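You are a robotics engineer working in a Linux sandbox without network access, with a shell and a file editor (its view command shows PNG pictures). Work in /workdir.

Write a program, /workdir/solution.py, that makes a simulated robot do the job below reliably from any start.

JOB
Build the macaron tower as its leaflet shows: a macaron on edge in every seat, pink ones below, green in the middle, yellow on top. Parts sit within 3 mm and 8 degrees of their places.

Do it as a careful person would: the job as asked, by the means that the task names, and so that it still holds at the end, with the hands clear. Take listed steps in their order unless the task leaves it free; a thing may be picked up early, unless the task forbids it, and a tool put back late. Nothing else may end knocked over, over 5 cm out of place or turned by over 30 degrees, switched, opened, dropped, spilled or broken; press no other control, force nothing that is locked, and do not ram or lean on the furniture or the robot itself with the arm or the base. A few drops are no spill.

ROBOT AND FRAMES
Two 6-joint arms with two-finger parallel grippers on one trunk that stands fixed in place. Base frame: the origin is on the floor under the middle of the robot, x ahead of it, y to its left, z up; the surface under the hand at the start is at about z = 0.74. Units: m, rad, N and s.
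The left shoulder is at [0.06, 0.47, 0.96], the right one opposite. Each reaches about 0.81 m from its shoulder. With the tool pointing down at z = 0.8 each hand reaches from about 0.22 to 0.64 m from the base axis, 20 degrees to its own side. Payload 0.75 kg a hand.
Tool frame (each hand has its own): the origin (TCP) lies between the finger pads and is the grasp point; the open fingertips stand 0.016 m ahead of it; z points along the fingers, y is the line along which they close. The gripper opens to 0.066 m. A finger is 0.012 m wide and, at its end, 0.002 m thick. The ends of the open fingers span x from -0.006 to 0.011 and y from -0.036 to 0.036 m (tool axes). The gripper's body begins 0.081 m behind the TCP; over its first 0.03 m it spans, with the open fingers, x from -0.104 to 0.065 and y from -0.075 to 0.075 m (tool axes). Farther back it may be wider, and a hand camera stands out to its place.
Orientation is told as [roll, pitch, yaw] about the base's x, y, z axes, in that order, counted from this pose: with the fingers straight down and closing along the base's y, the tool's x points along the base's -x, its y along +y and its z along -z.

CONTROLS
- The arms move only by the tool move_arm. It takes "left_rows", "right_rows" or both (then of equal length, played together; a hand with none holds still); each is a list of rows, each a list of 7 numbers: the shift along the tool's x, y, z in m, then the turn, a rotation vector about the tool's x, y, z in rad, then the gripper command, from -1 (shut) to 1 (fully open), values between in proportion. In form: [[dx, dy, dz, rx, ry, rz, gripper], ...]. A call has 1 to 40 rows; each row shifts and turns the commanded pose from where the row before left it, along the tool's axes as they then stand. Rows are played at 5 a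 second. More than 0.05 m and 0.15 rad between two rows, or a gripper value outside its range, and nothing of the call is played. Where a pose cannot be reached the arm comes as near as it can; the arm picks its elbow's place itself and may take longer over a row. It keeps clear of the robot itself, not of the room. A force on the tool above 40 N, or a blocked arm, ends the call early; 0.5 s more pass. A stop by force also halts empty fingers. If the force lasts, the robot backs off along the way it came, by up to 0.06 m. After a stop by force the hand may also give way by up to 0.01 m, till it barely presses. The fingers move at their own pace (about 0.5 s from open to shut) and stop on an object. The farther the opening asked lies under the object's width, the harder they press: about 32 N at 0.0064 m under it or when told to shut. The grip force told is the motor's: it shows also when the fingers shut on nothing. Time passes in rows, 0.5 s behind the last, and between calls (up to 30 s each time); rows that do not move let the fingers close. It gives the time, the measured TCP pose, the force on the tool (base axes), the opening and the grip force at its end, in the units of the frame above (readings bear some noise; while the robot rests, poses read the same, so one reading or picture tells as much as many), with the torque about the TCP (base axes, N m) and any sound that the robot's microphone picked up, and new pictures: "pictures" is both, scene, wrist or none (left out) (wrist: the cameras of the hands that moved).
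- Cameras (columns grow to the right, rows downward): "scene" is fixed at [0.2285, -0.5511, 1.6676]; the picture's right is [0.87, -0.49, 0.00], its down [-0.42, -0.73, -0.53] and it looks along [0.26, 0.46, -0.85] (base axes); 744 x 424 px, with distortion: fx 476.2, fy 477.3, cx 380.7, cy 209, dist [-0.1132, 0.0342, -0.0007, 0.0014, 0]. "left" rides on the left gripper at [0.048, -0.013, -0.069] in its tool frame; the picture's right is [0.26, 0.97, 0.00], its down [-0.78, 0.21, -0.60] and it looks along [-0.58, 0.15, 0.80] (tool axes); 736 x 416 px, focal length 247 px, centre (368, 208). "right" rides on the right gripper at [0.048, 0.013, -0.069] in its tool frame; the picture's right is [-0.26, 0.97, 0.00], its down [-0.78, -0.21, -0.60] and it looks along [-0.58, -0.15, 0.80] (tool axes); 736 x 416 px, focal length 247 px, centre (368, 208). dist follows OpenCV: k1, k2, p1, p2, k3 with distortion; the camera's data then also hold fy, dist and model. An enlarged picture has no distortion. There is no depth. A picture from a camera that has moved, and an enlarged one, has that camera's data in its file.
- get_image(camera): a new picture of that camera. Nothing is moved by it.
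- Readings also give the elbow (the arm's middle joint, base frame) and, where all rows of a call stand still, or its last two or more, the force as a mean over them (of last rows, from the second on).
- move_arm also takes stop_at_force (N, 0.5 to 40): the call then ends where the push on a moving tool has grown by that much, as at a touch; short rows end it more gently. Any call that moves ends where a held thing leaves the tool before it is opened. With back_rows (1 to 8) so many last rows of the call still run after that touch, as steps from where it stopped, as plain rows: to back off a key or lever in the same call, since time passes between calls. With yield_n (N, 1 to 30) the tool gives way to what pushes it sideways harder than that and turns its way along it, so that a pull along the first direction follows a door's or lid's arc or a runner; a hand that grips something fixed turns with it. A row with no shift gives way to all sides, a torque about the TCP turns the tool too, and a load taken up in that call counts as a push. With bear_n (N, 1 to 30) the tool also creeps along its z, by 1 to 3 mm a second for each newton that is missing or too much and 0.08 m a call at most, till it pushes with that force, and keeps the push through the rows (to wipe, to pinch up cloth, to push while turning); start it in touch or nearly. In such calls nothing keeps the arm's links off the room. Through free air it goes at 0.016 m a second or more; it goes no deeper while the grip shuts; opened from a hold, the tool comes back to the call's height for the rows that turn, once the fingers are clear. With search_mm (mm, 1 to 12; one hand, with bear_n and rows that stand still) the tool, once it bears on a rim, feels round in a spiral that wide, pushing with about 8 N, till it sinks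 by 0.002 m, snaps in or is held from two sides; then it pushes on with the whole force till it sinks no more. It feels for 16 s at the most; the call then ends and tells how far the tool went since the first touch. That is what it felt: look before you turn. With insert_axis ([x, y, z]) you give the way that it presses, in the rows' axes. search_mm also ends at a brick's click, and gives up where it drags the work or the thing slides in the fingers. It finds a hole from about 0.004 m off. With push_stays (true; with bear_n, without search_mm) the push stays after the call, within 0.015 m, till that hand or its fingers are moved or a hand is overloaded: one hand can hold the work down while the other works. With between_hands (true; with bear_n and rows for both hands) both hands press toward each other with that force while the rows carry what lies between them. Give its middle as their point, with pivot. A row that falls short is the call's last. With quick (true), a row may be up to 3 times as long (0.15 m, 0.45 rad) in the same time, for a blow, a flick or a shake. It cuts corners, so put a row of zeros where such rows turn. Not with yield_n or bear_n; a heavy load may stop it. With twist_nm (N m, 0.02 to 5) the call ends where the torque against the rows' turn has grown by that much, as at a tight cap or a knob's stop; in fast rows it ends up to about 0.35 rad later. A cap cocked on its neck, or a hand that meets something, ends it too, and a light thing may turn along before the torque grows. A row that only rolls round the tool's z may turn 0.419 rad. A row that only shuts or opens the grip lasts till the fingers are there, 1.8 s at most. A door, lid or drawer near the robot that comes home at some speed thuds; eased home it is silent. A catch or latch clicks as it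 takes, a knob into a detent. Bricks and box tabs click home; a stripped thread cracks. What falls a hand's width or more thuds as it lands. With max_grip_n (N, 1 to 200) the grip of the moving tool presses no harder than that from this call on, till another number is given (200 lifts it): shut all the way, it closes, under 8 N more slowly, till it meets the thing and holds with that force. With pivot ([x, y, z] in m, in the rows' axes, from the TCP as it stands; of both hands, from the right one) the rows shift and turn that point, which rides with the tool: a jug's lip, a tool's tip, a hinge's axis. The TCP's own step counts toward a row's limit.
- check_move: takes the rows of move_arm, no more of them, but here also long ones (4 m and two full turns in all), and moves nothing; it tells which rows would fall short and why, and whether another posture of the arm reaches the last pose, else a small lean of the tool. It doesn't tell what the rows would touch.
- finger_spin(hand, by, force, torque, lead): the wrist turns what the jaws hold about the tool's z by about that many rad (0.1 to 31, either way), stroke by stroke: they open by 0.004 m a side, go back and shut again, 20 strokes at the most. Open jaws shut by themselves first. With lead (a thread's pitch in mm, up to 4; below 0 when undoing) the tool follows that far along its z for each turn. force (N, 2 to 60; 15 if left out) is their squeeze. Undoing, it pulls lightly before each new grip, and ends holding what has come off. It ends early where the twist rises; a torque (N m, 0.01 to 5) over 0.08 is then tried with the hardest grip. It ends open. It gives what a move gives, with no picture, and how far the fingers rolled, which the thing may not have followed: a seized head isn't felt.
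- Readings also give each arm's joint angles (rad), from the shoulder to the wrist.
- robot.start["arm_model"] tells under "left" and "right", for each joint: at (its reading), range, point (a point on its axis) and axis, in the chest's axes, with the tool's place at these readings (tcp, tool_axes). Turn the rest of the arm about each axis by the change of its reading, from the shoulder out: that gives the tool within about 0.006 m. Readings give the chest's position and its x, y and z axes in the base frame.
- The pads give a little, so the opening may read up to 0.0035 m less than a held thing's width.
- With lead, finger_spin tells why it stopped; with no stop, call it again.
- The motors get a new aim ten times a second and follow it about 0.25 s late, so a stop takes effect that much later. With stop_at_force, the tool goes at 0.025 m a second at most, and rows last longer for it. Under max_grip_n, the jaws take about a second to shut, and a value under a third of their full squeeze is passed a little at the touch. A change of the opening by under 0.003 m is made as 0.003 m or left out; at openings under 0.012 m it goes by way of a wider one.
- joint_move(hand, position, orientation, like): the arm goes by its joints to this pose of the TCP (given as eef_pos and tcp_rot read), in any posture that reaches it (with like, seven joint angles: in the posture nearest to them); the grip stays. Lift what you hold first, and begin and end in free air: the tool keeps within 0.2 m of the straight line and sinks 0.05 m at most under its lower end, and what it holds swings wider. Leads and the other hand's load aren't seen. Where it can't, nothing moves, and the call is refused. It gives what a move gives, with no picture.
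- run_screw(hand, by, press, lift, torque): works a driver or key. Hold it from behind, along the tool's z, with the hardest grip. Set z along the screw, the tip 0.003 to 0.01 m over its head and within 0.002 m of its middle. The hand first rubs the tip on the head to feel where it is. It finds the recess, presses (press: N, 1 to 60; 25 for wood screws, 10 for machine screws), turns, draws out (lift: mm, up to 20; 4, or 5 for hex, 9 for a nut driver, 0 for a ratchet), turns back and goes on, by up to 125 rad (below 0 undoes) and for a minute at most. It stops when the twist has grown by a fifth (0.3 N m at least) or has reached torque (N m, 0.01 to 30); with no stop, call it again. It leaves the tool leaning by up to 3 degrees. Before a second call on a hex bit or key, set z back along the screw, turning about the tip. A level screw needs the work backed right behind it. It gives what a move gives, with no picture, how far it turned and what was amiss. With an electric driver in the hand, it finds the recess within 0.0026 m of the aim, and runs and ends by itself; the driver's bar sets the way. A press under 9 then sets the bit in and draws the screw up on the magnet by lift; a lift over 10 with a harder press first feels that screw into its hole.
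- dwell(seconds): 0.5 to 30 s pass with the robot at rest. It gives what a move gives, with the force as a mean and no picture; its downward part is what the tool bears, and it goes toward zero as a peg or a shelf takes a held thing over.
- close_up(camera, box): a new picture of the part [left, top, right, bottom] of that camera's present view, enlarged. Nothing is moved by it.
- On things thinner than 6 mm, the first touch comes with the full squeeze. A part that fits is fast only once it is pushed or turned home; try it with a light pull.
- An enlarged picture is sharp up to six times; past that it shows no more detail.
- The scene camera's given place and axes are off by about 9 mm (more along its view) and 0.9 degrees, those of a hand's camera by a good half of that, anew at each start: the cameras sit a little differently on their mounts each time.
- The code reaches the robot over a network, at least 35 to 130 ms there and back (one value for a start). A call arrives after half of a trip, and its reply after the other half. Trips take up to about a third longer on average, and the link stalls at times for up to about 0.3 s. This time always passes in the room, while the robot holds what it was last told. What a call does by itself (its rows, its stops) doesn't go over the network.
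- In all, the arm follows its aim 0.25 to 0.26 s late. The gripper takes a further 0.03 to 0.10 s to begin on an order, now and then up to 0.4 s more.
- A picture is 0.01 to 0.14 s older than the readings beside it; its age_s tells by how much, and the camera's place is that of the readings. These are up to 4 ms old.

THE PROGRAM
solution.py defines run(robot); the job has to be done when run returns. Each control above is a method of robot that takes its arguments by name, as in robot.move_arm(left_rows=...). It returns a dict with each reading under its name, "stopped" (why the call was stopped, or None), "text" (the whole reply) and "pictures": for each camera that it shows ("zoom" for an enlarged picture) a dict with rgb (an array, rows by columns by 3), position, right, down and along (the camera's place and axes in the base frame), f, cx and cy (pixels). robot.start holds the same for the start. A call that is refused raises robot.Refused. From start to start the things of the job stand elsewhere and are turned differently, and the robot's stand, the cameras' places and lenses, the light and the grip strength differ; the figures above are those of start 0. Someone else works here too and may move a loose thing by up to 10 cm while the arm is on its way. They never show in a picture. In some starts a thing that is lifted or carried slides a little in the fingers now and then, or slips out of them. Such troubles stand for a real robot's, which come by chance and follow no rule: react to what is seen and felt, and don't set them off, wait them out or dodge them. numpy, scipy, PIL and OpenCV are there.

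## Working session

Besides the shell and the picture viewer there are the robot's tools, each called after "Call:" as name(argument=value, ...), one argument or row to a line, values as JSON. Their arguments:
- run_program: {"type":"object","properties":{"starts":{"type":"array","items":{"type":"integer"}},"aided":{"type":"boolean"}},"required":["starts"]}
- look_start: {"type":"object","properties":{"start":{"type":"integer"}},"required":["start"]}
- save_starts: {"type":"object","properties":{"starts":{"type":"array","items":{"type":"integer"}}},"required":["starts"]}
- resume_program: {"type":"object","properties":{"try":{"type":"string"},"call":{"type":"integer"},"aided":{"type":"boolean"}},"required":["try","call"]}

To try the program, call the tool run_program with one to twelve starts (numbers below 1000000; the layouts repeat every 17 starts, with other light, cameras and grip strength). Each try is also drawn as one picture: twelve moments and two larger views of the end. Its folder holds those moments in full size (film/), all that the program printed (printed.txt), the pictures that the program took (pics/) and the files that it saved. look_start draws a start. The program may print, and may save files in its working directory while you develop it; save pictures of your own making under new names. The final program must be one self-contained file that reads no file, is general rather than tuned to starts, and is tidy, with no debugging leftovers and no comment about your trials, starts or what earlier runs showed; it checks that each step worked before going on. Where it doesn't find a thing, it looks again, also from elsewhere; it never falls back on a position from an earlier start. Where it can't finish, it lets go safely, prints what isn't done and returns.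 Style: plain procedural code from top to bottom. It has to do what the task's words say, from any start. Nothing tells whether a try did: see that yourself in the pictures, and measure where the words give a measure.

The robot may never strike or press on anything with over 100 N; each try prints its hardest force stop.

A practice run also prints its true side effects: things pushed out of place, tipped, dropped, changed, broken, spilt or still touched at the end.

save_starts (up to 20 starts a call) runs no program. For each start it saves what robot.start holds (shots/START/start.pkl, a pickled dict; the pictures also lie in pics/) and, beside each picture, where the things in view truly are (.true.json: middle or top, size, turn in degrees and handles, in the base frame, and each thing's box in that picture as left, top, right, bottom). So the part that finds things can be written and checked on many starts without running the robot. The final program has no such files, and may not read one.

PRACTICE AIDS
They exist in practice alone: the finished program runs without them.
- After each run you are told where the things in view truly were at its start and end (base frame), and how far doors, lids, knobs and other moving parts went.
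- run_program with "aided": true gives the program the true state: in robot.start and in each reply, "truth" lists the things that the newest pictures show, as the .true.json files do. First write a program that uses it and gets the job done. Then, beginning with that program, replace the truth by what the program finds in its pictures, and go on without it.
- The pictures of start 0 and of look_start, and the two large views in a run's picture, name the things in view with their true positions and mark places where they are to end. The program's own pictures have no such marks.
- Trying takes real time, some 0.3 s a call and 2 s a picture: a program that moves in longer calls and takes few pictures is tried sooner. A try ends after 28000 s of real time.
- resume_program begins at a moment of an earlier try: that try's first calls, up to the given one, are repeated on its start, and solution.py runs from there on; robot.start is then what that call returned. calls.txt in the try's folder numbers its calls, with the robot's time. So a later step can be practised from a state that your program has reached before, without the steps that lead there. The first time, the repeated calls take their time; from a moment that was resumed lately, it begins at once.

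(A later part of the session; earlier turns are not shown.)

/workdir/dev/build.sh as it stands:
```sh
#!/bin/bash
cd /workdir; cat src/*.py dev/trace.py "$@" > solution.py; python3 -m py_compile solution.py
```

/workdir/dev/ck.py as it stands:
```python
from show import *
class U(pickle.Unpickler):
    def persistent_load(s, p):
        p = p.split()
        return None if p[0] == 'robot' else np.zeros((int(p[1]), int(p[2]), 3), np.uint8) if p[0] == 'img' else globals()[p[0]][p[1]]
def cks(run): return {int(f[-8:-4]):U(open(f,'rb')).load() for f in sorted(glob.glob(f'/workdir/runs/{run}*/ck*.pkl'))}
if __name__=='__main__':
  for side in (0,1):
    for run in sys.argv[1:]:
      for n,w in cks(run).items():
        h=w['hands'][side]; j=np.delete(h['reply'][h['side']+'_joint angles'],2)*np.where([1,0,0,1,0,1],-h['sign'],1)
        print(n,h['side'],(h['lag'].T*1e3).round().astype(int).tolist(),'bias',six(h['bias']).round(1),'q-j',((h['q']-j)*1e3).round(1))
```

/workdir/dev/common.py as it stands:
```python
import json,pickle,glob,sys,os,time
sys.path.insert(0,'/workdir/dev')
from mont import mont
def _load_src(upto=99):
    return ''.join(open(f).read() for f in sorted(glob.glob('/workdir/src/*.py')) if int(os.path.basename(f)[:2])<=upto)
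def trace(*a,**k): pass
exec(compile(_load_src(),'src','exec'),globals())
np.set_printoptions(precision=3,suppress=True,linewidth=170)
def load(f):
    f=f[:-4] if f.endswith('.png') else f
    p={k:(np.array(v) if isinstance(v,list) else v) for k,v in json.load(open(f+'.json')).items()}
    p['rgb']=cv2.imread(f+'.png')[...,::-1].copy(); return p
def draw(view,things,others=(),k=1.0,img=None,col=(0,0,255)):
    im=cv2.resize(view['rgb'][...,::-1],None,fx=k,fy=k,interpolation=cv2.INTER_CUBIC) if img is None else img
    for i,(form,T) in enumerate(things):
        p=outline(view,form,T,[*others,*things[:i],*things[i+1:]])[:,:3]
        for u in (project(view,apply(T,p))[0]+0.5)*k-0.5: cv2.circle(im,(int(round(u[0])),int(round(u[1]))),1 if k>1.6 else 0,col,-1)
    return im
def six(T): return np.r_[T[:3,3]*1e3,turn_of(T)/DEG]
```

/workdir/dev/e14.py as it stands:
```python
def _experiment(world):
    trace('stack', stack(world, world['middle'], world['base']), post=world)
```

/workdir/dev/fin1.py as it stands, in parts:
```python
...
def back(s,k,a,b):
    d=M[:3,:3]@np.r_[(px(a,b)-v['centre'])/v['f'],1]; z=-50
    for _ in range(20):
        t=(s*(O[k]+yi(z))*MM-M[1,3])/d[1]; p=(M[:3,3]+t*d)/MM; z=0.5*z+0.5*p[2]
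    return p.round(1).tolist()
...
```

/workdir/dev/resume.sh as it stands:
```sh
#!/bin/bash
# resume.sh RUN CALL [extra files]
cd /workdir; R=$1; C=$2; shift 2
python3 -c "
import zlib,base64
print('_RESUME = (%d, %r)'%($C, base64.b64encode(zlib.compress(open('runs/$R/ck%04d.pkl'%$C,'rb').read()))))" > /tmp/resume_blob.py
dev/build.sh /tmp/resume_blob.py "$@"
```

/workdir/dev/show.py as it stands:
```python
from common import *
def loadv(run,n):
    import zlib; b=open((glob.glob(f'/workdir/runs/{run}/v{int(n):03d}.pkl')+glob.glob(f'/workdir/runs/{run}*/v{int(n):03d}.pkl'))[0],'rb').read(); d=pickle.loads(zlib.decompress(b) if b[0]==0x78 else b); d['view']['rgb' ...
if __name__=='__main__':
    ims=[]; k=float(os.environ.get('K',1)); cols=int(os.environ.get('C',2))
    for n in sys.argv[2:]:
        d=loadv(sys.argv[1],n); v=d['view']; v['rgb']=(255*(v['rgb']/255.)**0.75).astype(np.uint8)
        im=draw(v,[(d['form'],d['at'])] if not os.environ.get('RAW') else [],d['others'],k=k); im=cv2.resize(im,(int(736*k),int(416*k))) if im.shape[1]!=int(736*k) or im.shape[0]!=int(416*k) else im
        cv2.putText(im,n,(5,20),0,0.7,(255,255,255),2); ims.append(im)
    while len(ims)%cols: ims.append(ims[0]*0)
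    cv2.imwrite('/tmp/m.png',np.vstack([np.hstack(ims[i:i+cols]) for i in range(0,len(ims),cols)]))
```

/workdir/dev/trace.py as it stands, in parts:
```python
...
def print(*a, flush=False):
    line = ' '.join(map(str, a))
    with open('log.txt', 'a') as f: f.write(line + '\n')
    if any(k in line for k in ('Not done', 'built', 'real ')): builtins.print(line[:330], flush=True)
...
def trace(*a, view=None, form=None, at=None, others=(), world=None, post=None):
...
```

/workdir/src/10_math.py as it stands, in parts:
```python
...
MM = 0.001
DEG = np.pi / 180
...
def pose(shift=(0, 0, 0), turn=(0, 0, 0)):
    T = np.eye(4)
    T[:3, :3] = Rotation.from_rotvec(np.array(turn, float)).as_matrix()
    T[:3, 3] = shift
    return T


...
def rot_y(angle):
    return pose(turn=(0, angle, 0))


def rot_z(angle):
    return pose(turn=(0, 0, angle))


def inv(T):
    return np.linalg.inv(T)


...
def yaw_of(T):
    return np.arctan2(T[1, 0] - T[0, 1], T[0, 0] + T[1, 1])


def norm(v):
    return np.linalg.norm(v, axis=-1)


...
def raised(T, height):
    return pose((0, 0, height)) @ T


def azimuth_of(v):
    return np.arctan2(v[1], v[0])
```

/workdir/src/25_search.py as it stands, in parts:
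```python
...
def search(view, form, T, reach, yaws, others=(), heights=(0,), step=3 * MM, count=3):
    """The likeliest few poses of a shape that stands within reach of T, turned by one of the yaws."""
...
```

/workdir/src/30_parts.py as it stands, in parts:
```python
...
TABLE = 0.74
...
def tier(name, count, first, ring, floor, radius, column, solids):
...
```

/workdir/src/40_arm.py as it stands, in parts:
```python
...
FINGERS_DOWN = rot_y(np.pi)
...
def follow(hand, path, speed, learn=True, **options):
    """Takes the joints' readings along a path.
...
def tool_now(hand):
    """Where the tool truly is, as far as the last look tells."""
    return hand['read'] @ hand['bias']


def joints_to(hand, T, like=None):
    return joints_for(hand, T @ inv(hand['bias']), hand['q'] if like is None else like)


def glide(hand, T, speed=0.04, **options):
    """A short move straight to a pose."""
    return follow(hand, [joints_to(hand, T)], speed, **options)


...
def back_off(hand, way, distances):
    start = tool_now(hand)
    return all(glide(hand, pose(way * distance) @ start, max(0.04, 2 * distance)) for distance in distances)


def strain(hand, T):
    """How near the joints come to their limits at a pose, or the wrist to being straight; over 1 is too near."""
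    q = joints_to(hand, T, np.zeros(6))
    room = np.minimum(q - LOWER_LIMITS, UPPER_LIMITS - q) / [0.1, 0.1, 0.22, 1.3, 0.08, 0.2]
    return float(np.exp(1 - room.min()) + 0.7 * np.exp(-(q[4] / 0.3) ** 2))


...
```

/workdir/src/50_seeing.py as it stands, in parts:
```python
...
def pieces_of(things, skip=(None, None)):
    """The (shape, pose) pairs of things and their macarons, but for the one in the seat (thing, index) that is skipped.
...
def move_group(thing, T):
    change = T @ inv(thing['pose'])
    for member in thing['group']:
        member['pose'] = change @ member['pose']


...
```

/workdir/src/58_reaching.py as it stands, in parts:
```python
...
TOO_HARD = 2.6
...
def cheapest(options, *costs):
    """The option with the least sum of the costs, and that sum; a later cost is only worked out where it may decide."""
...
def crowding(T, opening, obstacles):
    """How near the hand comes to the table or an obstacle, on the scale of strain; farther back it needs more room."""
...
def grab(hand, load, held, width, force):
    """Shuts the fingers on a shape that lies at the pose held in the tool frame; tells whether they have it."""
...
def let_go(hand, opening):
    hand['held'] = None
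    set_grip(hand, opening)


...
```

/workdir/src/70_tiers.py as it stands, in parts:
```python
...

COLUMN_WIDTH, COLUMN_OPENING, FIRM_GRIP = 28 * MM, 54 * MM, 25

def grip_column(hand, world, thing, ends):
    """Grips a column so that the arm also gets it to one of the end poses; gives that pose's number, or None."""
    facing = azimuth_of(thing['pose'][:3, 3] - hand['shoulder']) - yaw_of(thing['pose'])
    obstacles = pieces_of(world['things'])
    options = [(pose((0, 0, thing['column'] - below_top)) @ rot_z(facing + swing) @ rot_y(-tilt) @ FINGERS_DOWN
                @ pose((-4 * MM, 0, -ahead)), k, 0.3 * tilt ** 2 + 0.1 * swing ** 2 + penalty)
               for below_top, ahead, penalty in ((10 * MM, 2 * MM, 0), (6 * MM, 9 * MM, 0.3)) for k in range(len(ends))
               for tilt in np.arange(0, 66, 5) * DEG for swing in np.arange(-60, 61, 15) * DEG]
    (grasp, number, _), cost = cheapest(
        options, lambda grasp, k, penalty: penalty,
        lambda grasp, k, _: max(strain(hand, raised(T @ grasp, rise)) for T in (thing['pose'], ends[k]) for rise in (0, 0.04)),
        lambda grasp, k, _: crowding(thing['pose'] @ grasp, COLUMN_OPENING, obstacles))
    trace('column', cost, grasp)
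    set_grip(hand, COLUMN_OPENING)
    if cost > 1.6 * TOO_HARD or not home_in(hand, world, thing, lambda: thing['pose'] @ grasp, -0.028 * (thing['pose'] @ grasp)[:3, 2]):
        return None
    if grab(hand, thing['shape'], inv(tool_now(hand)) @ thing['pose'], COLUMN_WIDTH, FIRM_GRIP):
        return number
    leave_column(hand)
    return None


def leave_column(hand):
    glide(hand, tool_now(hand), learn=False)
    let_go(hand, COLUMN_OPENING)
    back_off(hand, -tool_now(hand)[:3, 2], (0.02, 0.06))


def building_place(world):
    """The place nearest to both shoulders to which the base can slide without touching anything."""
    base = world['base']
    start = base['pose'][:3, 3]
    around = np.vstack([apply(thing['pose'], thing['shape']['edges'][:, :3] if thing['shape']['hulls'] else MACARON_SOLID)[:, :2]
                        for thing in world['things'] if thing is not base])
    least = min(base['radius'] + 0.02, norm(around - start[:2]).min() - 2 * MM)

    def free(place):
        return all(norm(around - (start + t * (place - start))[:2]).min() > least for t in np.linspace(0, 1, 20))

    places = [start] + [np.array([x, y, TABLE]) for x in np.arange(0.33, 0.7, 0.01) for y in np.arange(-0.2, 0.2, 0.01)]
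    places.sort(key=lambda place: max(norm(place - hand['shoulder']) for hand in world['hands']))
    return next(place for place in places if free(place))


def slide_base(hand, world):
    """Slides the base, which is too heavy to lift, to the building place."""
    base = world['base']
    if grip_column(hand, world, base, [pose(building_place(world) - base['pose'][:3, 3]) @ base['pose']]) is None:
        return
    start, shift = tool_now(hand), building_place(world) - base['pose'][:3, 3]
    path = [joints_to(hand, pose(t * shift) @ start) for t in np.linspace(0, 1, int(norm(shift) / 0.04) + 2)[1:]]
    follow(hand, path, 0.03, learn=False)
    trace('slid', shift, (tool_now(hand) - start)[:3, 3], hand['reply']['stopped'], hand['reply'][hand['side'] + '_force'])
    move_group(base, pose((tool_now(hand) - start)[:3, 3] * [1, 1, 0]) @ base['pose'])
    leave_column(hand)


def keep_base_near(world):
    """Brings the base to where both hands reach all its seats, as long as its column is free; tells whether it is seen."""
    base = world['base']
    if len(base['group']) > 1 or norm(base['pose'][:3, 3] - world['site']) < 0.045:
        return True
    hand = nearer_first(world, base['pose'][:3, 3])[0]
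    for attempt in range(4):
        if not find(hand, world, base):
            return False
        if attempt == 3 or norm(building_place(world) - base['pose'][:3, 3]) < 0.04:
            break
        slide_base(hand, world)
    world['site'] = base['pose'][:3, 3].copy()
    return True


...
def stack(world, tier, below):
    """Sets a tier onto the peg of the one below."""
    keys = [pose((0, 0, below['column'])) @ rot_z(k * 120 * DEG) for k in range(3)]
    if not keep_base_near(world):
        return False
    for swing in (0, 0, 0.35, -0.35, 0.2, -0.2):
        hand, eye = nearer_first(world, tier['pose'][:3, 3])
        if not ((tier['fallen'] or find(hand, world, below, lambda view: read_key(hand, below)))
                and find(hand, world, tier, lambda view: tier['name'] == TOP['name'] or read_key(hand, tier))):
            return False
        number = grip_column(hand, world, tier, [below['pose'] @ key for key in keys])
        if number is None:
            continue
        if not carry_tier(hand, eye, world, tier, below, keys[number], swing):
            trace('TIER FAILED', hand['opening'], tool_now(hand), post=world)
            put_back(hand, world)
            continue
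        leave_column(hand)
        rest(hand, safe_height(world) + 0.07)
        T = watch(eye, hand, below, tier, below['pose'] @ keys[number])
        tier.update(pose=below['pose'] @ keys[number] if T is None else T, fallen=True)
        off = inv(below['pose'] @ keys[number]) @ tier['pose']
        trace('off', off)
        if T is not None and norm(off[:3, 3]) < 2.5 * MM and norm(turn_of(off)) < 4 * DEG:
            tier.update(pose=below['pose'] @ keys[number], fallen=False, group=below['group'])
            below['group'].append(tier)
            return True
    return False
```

View /tmp/m.png

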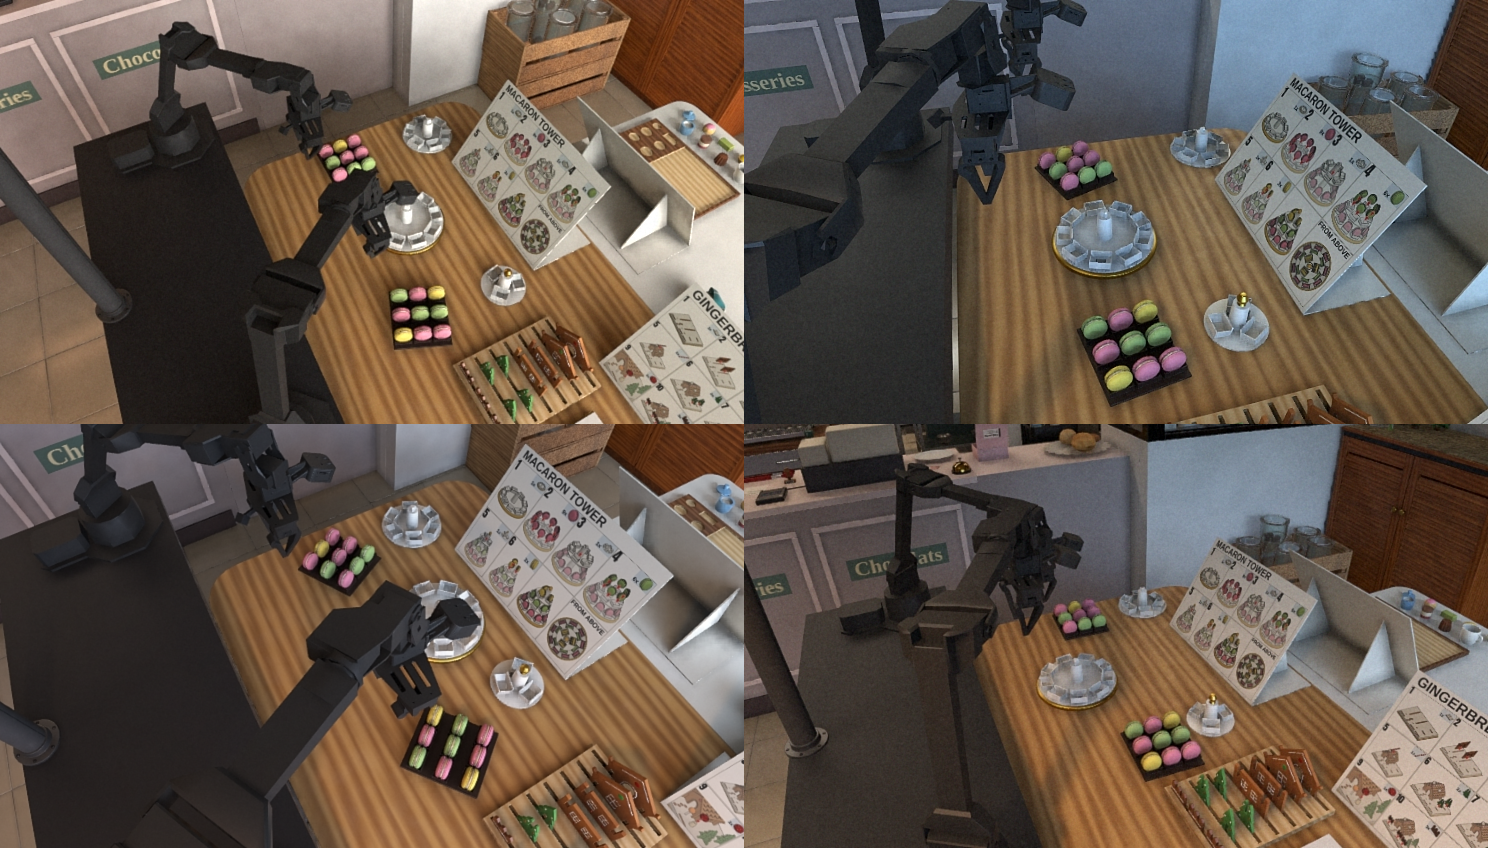

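```bash
cd /workdir && python3 - <<'EOF'
p='src/70_tiers.py'; s=open(p).read()
a=s.index("COLUMN_WIDTH, COLUMN_OPENING"); b=s.index("def building_place")
s=s[:a]+'''COLUMN_WIDTH, SEAT_LENGTH, WIDE_OPENING, FIRM_GRIP = 28 * MM, 40 * MM, 54 * MM, 25
COLUMN_REACH = 0.73


def column_grasps(hand, thing):
    """The width of a thing's column, and (tool pose in the thing's frame, penalty) pairs for gripping it."""
    facing = azimuth_of(thing['pose'][:3, 3] - hand['shoulder']) - yaw_of(thing['pose'])
    return COLUMN_WIDTH, [(pose((0, 0, thing['column'] - 10 * MM)) @ rot_z(facing + swing) @ rot_y(-tilt) @ FINGERS_DOWN
                           @ pose((-4 * MM, 0, -2 * MM)), 0.3 * tilt ** 2 + 0.1 * swing ** 2)
                          for tilt in np.arange(0, 66, 5) * DEG for swing in np.arange(-60, 61, 15) * DEG]


def seat_grasps(tier):
    """The same for gripping an empty seat by its ends, from outside."""
    return SEAT_LENGTH, [(pose((*1.07 * seat[:2, 3], 13 * MM)) @ rot_z(azimuth_of(-seat[:2, 3]) + swing) @ rot_y(-tilt)
                          @ FINGERS_DOWN @ pose((-4 * MM, 0, -16 * MM)), 0.3 * tilt ** 2 + 8 * swing ** 2)
                         for seat in tier['seats'] for tilt in np.arange(0, 56, 5) * DEG for swing in (-0.2, 0, 0.2)]


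def grip_firmly(hand, world, thing, width, grasps, ends):
    """Takes the grasp with which the arm best gets a thing to one of the end poses; gives that pose's number, or None."""
    obstacles, others = pieces_of(world['things']), pieces_of(other for other in world['things'] if other is not thing)
    (grasp, _, number), cost = cheapest(
        [(grasp, penalty, k) for grasp, penalty in grasps for k in range(len(ends))], lambda grasp, penalty, k: penalty,
        lambda grasp, _, k: max(strain(hand, raised(T @ grasp, rise)) for T in (thing['pose'], ends[k]) for rise in (0, 0.04)),
        lambda grasp, _, k: crowding(thing['pose'] @ grasp, WIDE_OPENING, obstacles),
        lambda grasp, _, k: crowding(ends[k] @ grasp, WIDE_OPENING, others))
    trace('column', cost, grasp)
    set_grip(hand, WIDE_OPENING)
    if cost > TOO_HARD or not home_in(hand, world, thing, lambda: thing['pose'] @ grasp, -0.028 * (thing['pose'] @ grasp)[:3, 2]):
        return None
    if grab(hand, thing['shape'], inv(tool_now(hand)) @ thing['pose'], width, FIRM_GRIP):
        return number
    leave(hand)
    return None


def leave(hand):
    """Stops pushing, opens the fingers and draws them back."""
    glide(hand, tool_now(hand), learn=False)
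    let_go(hand, WIDE_OPENING)
    back_off(hand, -tool_now(hand)[:3, 2], (0.02, 0.06))


def slide(hand, world, thing, width, grasps, way):
    """Slides a thing over the table by the shift that way() gives."""
    if grip_firmly(hand, world, thing, width, grasps, [pose(way()) @ thing['pose']]) is None:
        return
    start, shift = tool_now(hand), way()
    path = [joints_to(hand, pose(t * shift) @ start) for t in np.linspace(0, 1, int(norm(shift) / 0.04) + 2)[1:]]
    follow(hand, path, 0.03, learn=False)
    trace('slid', shift, (tool_now(hand) - start)[:3, 3], hand['reply']['stopped'], hand['reply'][hand['side'] + '_force'])
    move_group(thing, pose((tool_now(hand) - start)[:3, 3] * [1, 1, 0]) @ thing['pose'])
    leave(hand)


'''+s[b:]
a=s.index("def slide_base"); b=s.index("def keep_base_near")
s=s[:a]+s[b:]
s=s.replace('''    """Brings the base to where both hands reach all its seats, as long as its column is free; tells whether it is seen."""''',
'''    """Slides the base, which is too heavy to lift, to where both hands reach all its seats; tells whether it is seen."""''')
s=s.replace("        slide_base(hand, world)\n","        slide(hand, world, base, *column_grasps(hand, base), lambda: building_place(world) - base['pose'][:3, 3])\n")
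s=s.replace('''        number = grip_column(hand, world, tier, [below['pose'] @ key for key in keys])
''','''        away = (tier['pose'][:3, 3] - hand['shoulder']) * [1, 1, 0]
        if norm(away) > COLUMN_REACH and attempt < 3:
            slide(hand, world, tier, *seat_grasps(tier), lambda: -0.045 * away / norm(away))
            continue
        number = grip_firmly(hand, world, tier, *column_grasps(hand, tier), [below['pose'] @ key for key in keys])
''')
s=s.replace("    for swing in (0, 0, 0.35, -0.35, 0.2, -0.2):","    for attempt, swing in enumerate((0, 0, 0, 0.35, -0.35, 0.2, -0.2)):")
s=s.replace('''    """Sets a tier onto the peg of the one below."""''','''    """Sets a tier onto the peg of the one below; if its column is too far off, it is first pulled nearer by a seat."""''')
s=s.replace("leave_column(hand)","leave(hand)")
open(p,'w').write(s)
EOF
cat > dev/t_col.py <<'EOF'
from ck import *
w=cks('025_start23')[428]
for h in w['hands']: h['bias']=np.eye(4)
hand=w['hands'][0]; tier=w['middle']
home_in=lambda *a: False
set_grip=lambda *a: 0
G=grip_firmly.__globals__
G['home_in']=home_in; G['set_grip']=set_grip
def tr(*a,**k):
    g=a[2]; T=tier['pose']@g
    print('  cost %.2f'%a[1],'tilt',round(np.arccos(-T[2,2])/DEG),'q',joints_to(hand,T,np.zeros(6)).round(2),'crowd %.2f'%crowding(T,WIDE_OPENING,pieces_of(w['things'])))
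G['trace']=tr
for r in (0.735,0.752,0.77,0.785):
  for yaw in (0,15,30):
    d=np.array([0.715,-0.234,0]); d/=norm(d)
    tier['pose']=pose(np.r_[(hand['shoulder']+r*d)[:2],TABLE])@rot_z(azimuth_of(d)+yaw*DEG)
    t=time.time(); print(r,yaw,end='')
    grip_firmly(hand,w,tier,*seat_grasps(tier),[pose(-0.045*d)@tier['pose']])
EOF
cd dev; time python3 t_col.py
```

```text
0.735 0  cost 0.63 tilt 35 q [-0.32  1.02  1.01 -0.    0.5   0.  ] crowd 0.05
0.735 15  cost 0.71 tilt 35 q [-0.4   1.06  0.94  0.35  0.59 -0.58] crowd 0.05
0.735 30  cost 1.09 tilt 50 q [-0.12  1.1   0.99 -1.08  0.61  1.5 ] crowd 0.05
0.752 0  cost 0.84 tilt 40 q [-0.32  1.05  0.99 -0.    0.4   0.  ] crowd 0.04
0.752 15  cost 0.99 tilt 40 q [-0.4   1.09  0.91  0.46  0.52 -0.68] crowd 0.04
0.752 30  cost 1.53 tilt 45 q [-0.18  1.11  0.92 -0.72  0.5   0.99] crowd 0.08
0.77 0  cost 1.26 tilt 45 q [-0.32  1.1   0.94 -0.    0.32  0.  ] crowd 0.05
0.77 15  cost 1.47 tilt 50 q [-0.42  1.12  0.95  0.88  0.36 -1.09] crowd 0.05
0.77 30  cost 2.26 tilt 55 q [-0.16  1.16  0.92 -1.2   0.41  1.46] crowd 0.08
0.785 0  cost 1.86 tilt 50 q [-0.32  1.14  0.91 -0.    0.22  0.  ] crowd 0.05
0.785 15  cost 2.32 tilt 50 q [-0.42  1.19  0.81  0.74  0.41 -0.94] crowd 0.05
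0.785 30  cost 3.71 tilt 55 q [-0.17  1.23  0.77 -1.04  0.45  1.28] crowd 0.08
real	0m2.643s
user	0m2.475s
sys	0m0.049s
```

```bash
cd /workdir && dev/resume.sh 025_start23 428 dev/e14.py
```

```text
(no output)
```

Call:
resume_program(
  try="025_start23",
  call=428,
  aided=true,
)

```text
start 23: the program ran to its end; ended at 887 s after 104 calls; force stops 0; side effects: none; picture: runs/029_start23/film.png
truly, at the start (base frame, m): tower base middle [0.556, -0.035, 0.78], turned 112.0 degrees; middle tier middle [0.775, 0.236, 0.774], turned -98.0 degrees; top tier middle [0.684, -0.322, 0.779], turned 69.0 degrees; macaron middle [0.454, 0.29, 0.768], turned 180.0 degrees; macaron middle [0.454, 0.186, 0.768], turned 180.0 degrees; macaron middle [0.5, 0.238, 0.768], turned 180.0 degrees; macaron middle [0.546, 0.29, 0.768], turned 180.0 degrees; macaron middle [0.546, 0.238, 0.768], turned 180.0 degrees; macaron middle [0.407, -0.287, 0.768], turned 158.0 degrees; macaron middle [0.469, -0.256, 0.768], turned 158.0 degrees; macaron middle [0.43, -0.352, 0.768], turned 158.0 degrees; macaron middle [0.473, -0.369, 0.768], turned 158.0 degrees; macaron middle [0.454, 0.238, 0.768], turned 180.0 degrees; macaron middle [0.5, 0.186, 0.768], turned 180.0 degrees; macaron middle [0.546, 0.186, 0.768], turned 180.0 degrees; macaron middle [0.426, -0.239, 0.768], turned 158.0 degrees
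truly, at the end (base frame, m): tower base middle [0.341, 0.002, 0.78], turned 114.0 degrees; middle tier middle [0.341, 0.001, 0.842], turned -126.0 degrees; top tier middle [0.684, -0.322, 0.779], turned 69.0 degrees; macaron middle [0.375, 0.072, 0.778], turned 71.0 degrees; macaron middle [0.322, 0.077, 0.779], turned 91.0 degrees; macaron middle [0.278, 0.047, 0.778], turned 147.0 degrees; macaron middle [0.264, -0.004, 0.779], turned -165.0 degrees; macaron middle [0.412, 0.034, 0.778], turned 25.0 degrees; macaron middle [0.333, -0.075, 0.778], turned -104.0 degrees; macaron middle [0.285, -0.052, 0.779], turned 166.0 degrees; macaron middle [0.385, -0.062, 0.778], turned -52.0 degrees; macaron middle [0.416, -0.019, 0.779], turned -5.0 degrees; macaron middle [0.454, 0.238, 0.768], turned 15.0 degrees; macaron middle [0.5, 0.186, 0.768], turned 179.0 degrees; macaron middle [0.546, 0.186, 0.768], turned 178.0 degrees; macaron middle [0.426, -0.239, 0.768], turned -22.0 degrees
real 287 s, cpu 53 s
```

```bash
cd /workdir && cut -c1-150 runs/029_start23/log.txt | head -70
```

```text
 432  719s look base [4.7 -19.0 -0.4 | -3.7 -2.5 2.8] 0.6578 v001
 433  719s key base [0.702 0.315 0.328] v002
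 435  728s look middle tier [13.0 -5.8 18.5 | -2.7 -3.0 2.5] 0.7776 v003
 436  728s key middle tier [0.781 0.47 ] v004
 436  728s column 0.9249 [-32.7 56.7 27.8 | 71.6 124.0 -26.1] 
 439  737s look middle tier [10.5 2.8 14.0 | -2.1 -2.0 1.6] 0.7529 v005
 439  737s miss [0.3 -4.7 -121.3 | 2.1 3.0 0.9] 
 441  740s look middle tier [-4.6 -4.6 1.3 | -0.2 0.3 0.0] 0.7575 v006
 441  740s miss [4.1 3.8 -7.9 | -0.1 0.1 0.3] 
 447  748s lined [0.8 0.8 -0.9 | -0.2 -0.1 -0.3] 
 448  748s look middle tier [-1.1 -0.2 0.1 | -0.1 -0.0 -0.0] 0.7577 v007
 448  748s miss [0.7 1.7 -0.8 | -0.1 0.0 -0.2] 
 450  750s lined [0.8 0.3 0.5 | -0.0 0.0 -0.1] 
 451  750s look middle tier [-0.1 0.1 0.0 | 0.1 0.0 -0.1] 0.7869 v008
 451  750s miss [1.0 0.1 0.6 | 0.0 -0.0 -0.1] 
 453  754s end [0.2 -0.1 -0.2 | 0.0 -0.1 -0.0] 
 454  755s grip 0.0408 
 455      MOVED middle tier [0.776, 0.235, 0.774] -98.0 -> [0.733, 0.243, 0.775] -99.0 1
 455  758s slid [-0.043  0.014  0.   ] [-0.043  0.012 -0.002] None [9.8, -2.5, -5.5] 
 462  770s look base [8.1 -12.7 2.1 | -3.0 -2.8 0.1] 0.6904 v009
 463  770s key base [0.733 0.322 0.307] v010
 465  780s look middle tier [7.8 -18.5 15.1 | -2.8 -3.0 -3.1] 0.7651 v011
 466  780s key middle tier [0.74  0.342] v012
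 466  780s column 1.045 [1.3 -0.6 50.2 | 31.0 132.1 -12.9] 
 469  789s look middle tier [-14.6 -21.2 11.9 | -4.7 -0.8 -2.5] 0.7659 v013
 469  789s miss [-5.1 10.6 -101.7 | -4.7 2.5 0.8] 
 471  792s look middle tier [2.7 1.3 2.4 | 0.1 -0.4 0.4] 0.7934 v014
 471  792s miss [8.3 -1.3 -7.2 | 0.4 0.8 0.1] 
 473  796s lined [-0.5 0.2 -0.2 | 0.1 -0.0 -0.3] 
 474  796s look middle tier [0.1 0.1 -0.1 | 0.1 -0.1 0.1] 0.7771 v015
 474  796s miss [-0.2 0.2 -0.4 | 0.3 0.0 -0.2] 
 476  799s end [0.2 -0.1 0.2 | 0.2 0.2 -0.2] 
 477  801s grip 0.0282 
 482  808s look base [6.4 3.6 -4.8 | -0.6 0.8 -3.3] 0.639 v016
 483      MOVED middle tier [0.733, 0.241, 0.815] -99.0 -> [0.365, 0.005, 0.879] -126.0 4
 484  818s look base [-0.3 -0.5 0.1 | -0.3 0.1 -0.1] 0.6175 v017
 484  818s watch [23.3 11.1 -0.8 | 4.0 -1.5 0.4] 0.8098 v018
 484  818s off [25.1 7.8 36.8 | 3.7 -1.6 0.2] 
 485      MOVED middle tier [0.366, 0.005, 0.879] -126.0 -> [0.345, -0.001, 0.871] -126.0 2
 487      MOVED middle tier [0.343, 0.002, 0.86] -125.0 -> [0.347, 0.0, 0.869] -125.0 1
 488      MOVED middle tier [0.347, 0.0, 0.869] -125.0 -> [0.342, 0.001, 0.862] -126.0 1
 490  828s lined [0.5 -1.3 0.4 | -0.0 -0.2 0.1] 
 491  828s look base [0.0 -0.1 -0.5 | -0.2 0.1 -0.0] 0.6094 v019
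 491  828s watch [3.4 -0.3 3.6 | -0.1 -0.9 0.2] 0.7764 v020
 491  828s off [2.5 -2.0 19.2 | -0.0 -1.2 0.2] 
 493      MOVED middle tier [0.345, 0.002, 0.863] -125.0 -> [0.341, 0.003, 0.857] -126.0 0
 497  837s lined [0.6 0.3 0.4 | -0.1 0.1 -0.2] 
 498  837s look base [-0.1 -0.0 0.2 | 0.0 -0.0 -0.0] 0.6046 v021
 498  837s watch [-0.7 -0.0 -0.1 | 0.1 0.1 -0.1] 0.7836 v022
 498  837s off [-0.6 0.4 15.1 | 0.1 0.2 0.2] 
 499      MOVED middle tier [0.34, 0.003, 0.856] -126.0 -> [0.346, 0.002, 0.86] -126.0 0
 500      MOVED middle tier [0.346, 0.002, 0.86] -126.0 -> [0.34, 0.002, 0.858] -126.0 0
 503      MOVED middle tier [0.341, 0.002, 0.859] -126.0 -> [0.345, 0.004, 0.861] -126.0 0
 504      MOVED middle tier [0.345, 0.004, 0.861] -126.0 -> [0.34, 0.002, 0.858] -126.0 0
 504  846s lined [0.9 -0.8 -0.6 | -0.0 -0.2 0.1] 
 507  848s look base [0.1 0.1 -0.2 | -0.0 0.0 0.1] 0.5989 v023
 507  848s watch [-0.1 0.5 0.4 | 0.8 1.1 -0.2] 0.7878 v024
 507  848s off [-0.3 -1.3 10.4 | 0.5 0.9 -0.6] 
 509  852s look base [-0.0 -0.0 0.2 | 0.1 -0.1 -0.0] 0.6149 v025
 509  852s watch [-1.0 0.1 -1.1 | -0.1 0.4 0.1] 0.7753 v026
 509  852s off [-0.5 1.1 20.1 | 0.7 1.5 -0.1] 
 510      MOVED middle tier [0.342, 0.002, 0.862] -126.0 -> [0.347, 0.001, 0.863] -125.0 1
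 511      MOVED middle tier [0.347, 0.001, 0.863] -125.0 -> [0.342, 0.001, 0.86] -126.0 1
 511  857s lined [-0.4 -0.4 -0.0 | 0.0 -0.0 -0.0] 
 512  857s look base [-0.0 -0.0 -0.2 | -0.1 0.1 0.0] 0.6181 v027
 512  857s watch [2.0 -0.5 1.3 | -0.1 -0.7 -0.0] 0.7834 v028
 512  857s off [1.9 -1.2 17.7 | -0.2 -0.7 -0.1] 
 515      MOVED middle tier [0.34, 0.002, 0.858] -126.0 -> [0.345, 0.003, 0.862] -125.0 1
 518  866s lined [0.6 1.0 1.0 | -0.2 0.2 0.2] 
 521  868s look base [0.1 0.0 0.0 | 0.0 -0.1 -0.0] 0.6127 v029
```

```bash
cd /workdir && grep -v MOVED runs/029_start23/log.txt | cut -c1-150 | tail -18; for d in runs/02[3-5]_*; do echo $d $(awk '/#####/{s=$5} / off /{printf "%s,%s,%s ", $4,$5,$6}' $d/log.txt); done
```

```text
 512  857s watch [2.0 -0.5 1.3 | -0.1 -0.7 -0.0] 0.7834 v028
 512  857s off [1.9 -1.2 17.7 | -0.2 -0.7 -0.1] 
 518  866s lined [0.6 1.0 1.0 | -0.2 0.2 0.2] 
 521  868s look base [0.1 0.0 0.0 | 0.0 -0.1 -0.0] 0.6127 v029
 521  868s watch [0.1 -0.2 0.5 | -0.0 -0.0 -0.1] 0.7891 v030
 521  868s off [-0.2 -0.8 6.7 | 0.1 -0.0 -0.5] 
 523  872s look base [-0.0 -0.1 0.0 | -0.0 0.1 0.1] 0.6012 v031
 523  872s watch [0.5 -0.3 0.5 | 0.1 0.0 -0.0] 0.7715 v032
 523  872s off [0.3 -0.5 0.2 | 0.1 -0.1 -0.5] 
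 529  884s look base [0.0 0.0 -0.1 | -0.0 0.0 -0.0] 0.5985 v033
 529  884s watch [0.1 -0.3 0.2 | 0.3 -0.1 -0.5] 0.784 v034
 529  884s off [0.0 -0.4 0.2 | 0.3 -0.1 -0.5] 
 529  884s stack True 
   true tower base [0.341, 0.002, 0.78] 114.0 0
   true middle tier [0.341, 0.001, 0.842] -126.0 0
   true top tier [0.684, -0.322, 0.779] 69.0 0
   TRUE macarons 13 ['b 0.8/80', 'b 0.8/80', 'b 0.9/80', 'b 0.9/80', 'b 1.2/80', 'b 1.2/80', 'b 1.2/80', 'b 1.3/80', 'b 1.4/80']
real 287 s, cpu 53 s
runs/023_start10 [7.3,-25.9,32.8 [-0.4,-0.8,17.0 [-0.3,0.2,5.7 [-0.2,-0.3,0.2 [-0.4,-0.1,-0.2 [-12.4,18.0,29.9 [1.1,0.5,17.3 [-0.2,0.8,6.9 [0.4,-0.2,-0.3 [0.4,-0.1,-0.2
runs/023_start14
runs/023_start7
runs/023_start9
runs/024_start14 [4.1,-2.0,30.4 [-0.5,0.0,15.5 [-0.1,0.6,5.2 [0.5,-0.2,-0.0 [0.1,0.3,0.0 [1.0,-11.1,34.5 [0.5,-1.1,16.0 [-0.2,0.4,9.6 [0.2,0.5,19.8 [0.0,0.2,6.6 [0.3,0.6,1.0 [0.6,0.5,0.3
runs/024_start15
runs/024_start7
runs/024_start9 [-6.0,1.7,34.9 [-0.5,2.0,15.5 [-0.6,-0.9,9.9 [-2.7,-1.3,23.3 [-0.0,0.1,16.3 [0.1,0.2,4.6 [0.4,-0.3,0.1 [0.2,-0.3,0.1
runs/025_start17
runs/025_start18 [16.4,-0.3,31.2 [-0.4,-2.1,16.5 [0.7,0.2,5.2 [0.0,-0.6,0.3 [0.8,-0.1,0.2 [-9.8,-3.9,34.9 [1.0,-0.3,16.1 [0.8,2.2,4.6 [0.2,-0.5,0.0 [-0.5,-0.5,-0.2
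runs/025_start19 [4.1,-11.3,38.3 [-0.9,0.3,15.4 [-0.4,0.5,5.6 [0.1,-0.5,0.5 [0.1,-0.5,0.3 [3.7,-5.1,34.5 [-0.5,-0.4,13.5 [-0.1,0.5,6.3 [0.7,0.6,0.5 [0.6,0.2,0.4
runs/025_start20 [5.8,-2.5,38.4 [-0.1,-0.7,16.8 [0.7,-0.7,10.8 [-1.1,1.0,19.7 [-0.0,-0.5,5.6 [-0.0,-0.5,0.6 [0.1,-0.3,0.4
runs/025_start21 [4.2,21.0,36.8 [-0.5,0.0,15.1 [-0.4,-0.3,6.3 [0.0,0.1,0.4 [0.0,0.7,0.2
runs/025_start22
runs/025_start23
runs/025_start24
```

```bash
cd /workdir/dev && cat > t_flip.py <<'EOF'
import re,sys,glob,numpy as np
def P(l):
    m=re.search(r'\[([-\d. ]+)\|([-\d. ]+)\]',l); return np.array((m[1]+m[2]).split(),float)
n=np.linalg.norm
for d in sorted(sum((glob.glob(f'/workdir/runs/{r}*') for r in sys.argv[1:]),[])):
    L=[l for l in open(d+'/log.txt').read().split('\n') if 'MOVED' not in l]; tot=0; out=[]
    for i,l in enumerate(L):
        if ' lined ' in l and ' look ' in L[i+1]:
            tot+=1; p=P(L[i+1])
            if n(p[3:])>1.5 or n(p[:3])>3: out.append(L[i+1].split()[3]+':'+L[i+1].split()[-1]+'(%.1fmm %.1fdeg)'%(n(p[:3]),n(p[3:])))
    print(d[-11:],tot,len(out),*out[:8])
EOF
python3 t_flip.py 025; cat show.py
```

```text
025_start17 86 39 rack:v137(3.4mm 4.2deg) rack:v138(3.5mm 4.5deg) rack:v146(3.5mm 4.5deg) rack:v155(2.2mm 3.3deg) rack:v156(101.6mm 3.6deg) rack:v160(101.1mm 4.1deg) rack:v164(3.6mm 4.4deg) rack:v165(3.6mm 4.4deg)
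025_start18 114 6 middle:v225(4.3mm 6.3deg) middle:v263(3.2mm 0.6deg) middle:v334(2.6mm 2.1deg) rack:v343(16.4mm 1.1deg) rack:v344(17.1mm 1.8deg) rack:v375(1.3mm 1.8deg)
025_start19 97 11 rack:v145(11.5mm 3.9deg) rack:v147(2.8mm 4.0deg) rack:v149(10.5mm 2.5deg) rack:v151(5.7mm 1.8deg) rack:v153(2.4mm 1.5deg) rack:v155(4.3mm 1.0deg) rack:v245(1.4mm 3.2deg) rack:v246(1.0mm 3.2deg)
025_start20 46 1 rack:v184(1.7mm 3.3deg)
025_start21 55 22 rack:v182(3.0mm 6.6deg) rack:v183(3.6mm 7.0deg) rack:v192(3.2mm 6.8deg) rack:v193(16.4mm 9.8deg) rack:v197(3.1mm 7.1deg) rack:v198(17.1mm 7.2deg) rack:v202(3.4mm 7.1deg) rack:v203(18.7mm 7.7deg)
025_start22 74 0
025_start23 30 0
025_start24 16 0
from common import *
def loadv(run,n):
    import zlib; b=open((glob.glob(f'/workdir/runs/{run}/v{int(n):03d}.pkl')+glob.glob(f'/workdir/runs/{run}*/v{int(n):03d}.pkl'))[0],'rb').read(); d=pickle.loads(zlib.decompress(b) if b[0]==0x78 else b); d['view']['rgb']=cv2.imdecode(d['jpg'],1); return d
if __name__=='__main__':
    ims=[]; k=float(os.environ.get('K',1)); cols=int(os.environ.get('C',2))
    for n in sys.argv[2:]:
        d=loadv(sys.argv[1],n); v=d['view']; v['rgb']=(255*(v['rgb']/255.)**0.75).astype(np.uint8)
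        im=draw(v,[(d['form'],d['at'])] if not os.environ.get('RAW') else [],d['others'],k=k); im=cv2.resize(im,(int(736*k),int(416*k))) if im.shape[1]!=int(736*k) or im.shape[0]!=int(416*k) else im
        cv2.putText(im,n,(5,20),0,0.7,(255,255,255),2); ims.append(im)
    while len(ims)%cols: ims.append(ims[0]*0)
    cv2.imwrite('/tmp/m.png',np.vstack([np.hstack(ims[i:i+cols]) for i in range(0,len(ims),cols)]))
```

```bash
cd /workdir/dev && grep -n -B3 -A14 "v143" ../runs/025_start19/log.txt | cut -c1-130; python3 show.py 025_start19 143 144 145 147 245 246
```

```text
334- 430  696s look rack [3.3 9.3 -1.6 | 1.3 -2.2 -0.2] 0.7177 v141
335- 431  696s stray [0.6 0.0 -1.5 | 1.5 0.0 1.1] 0.7054 v142
336- 431  696s miss [8.3 -0.9 -89.9 | -0.9 0.1 1.1] 
337: 433  701s look rack [-5.4 0.8 -6.6 | -3.8 -0.1 0.4] 0.552 v143
338- 434  701s stray [-4.4 -4.1 15.6 | -1.9 -0.0 0.1] 0.6592 v144
339- 434  701s miss [6.8 -0.8 -3.8 | -1.0 -3.3 0.4] 
340- 440  710s lined [-0.8 0.7 1.5 | -0.3 -0.1 0.2] 
341- 441  710s look rack [-7.6 -1.1 -8.6 | -3.9 -0.3 0.1] 0.5328 v145
342- 442  710s stray [1.2 0.8 -0.1 | -0.0 -0.0 0.1] 0.6712 v146
343- 442  710s miss [0.2 -2.6 1.4 | -0.3 -0.1 0.3] 
344- 448  719s lined [-0.7 -1.4 -2.0 | 0.2 -0.4 0.0] 
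345- 449  719s look rack [-2.6 -0.2 1.0 | -4.0 0.0 0.1] 0.5214 v147
346- 450  719s stray [-3.8 -1.2 8.0 | -1.4 0.0 -0.2] 0.6505 v148
347- 450  719s miss [1.9 -3.2 -2.1 | 0.4 -4.1 0.0] 
348- 456  727s lined [0.1 -0.7 0.5 | 0.0 -0.1 -0.2] 
349- 457  727s look rack [4.4 1.3 9.5 | -2.1 1.4 0.0] 0.4695 v149
350- 458  727s stray [1.5 5.6 -4.4 | -2.3 -0.0 -0.1] 0.6583 v150
351- 458  727s miss [1.7 -1.9 0.7 | 0.0 -1.4 -0.3] 
```

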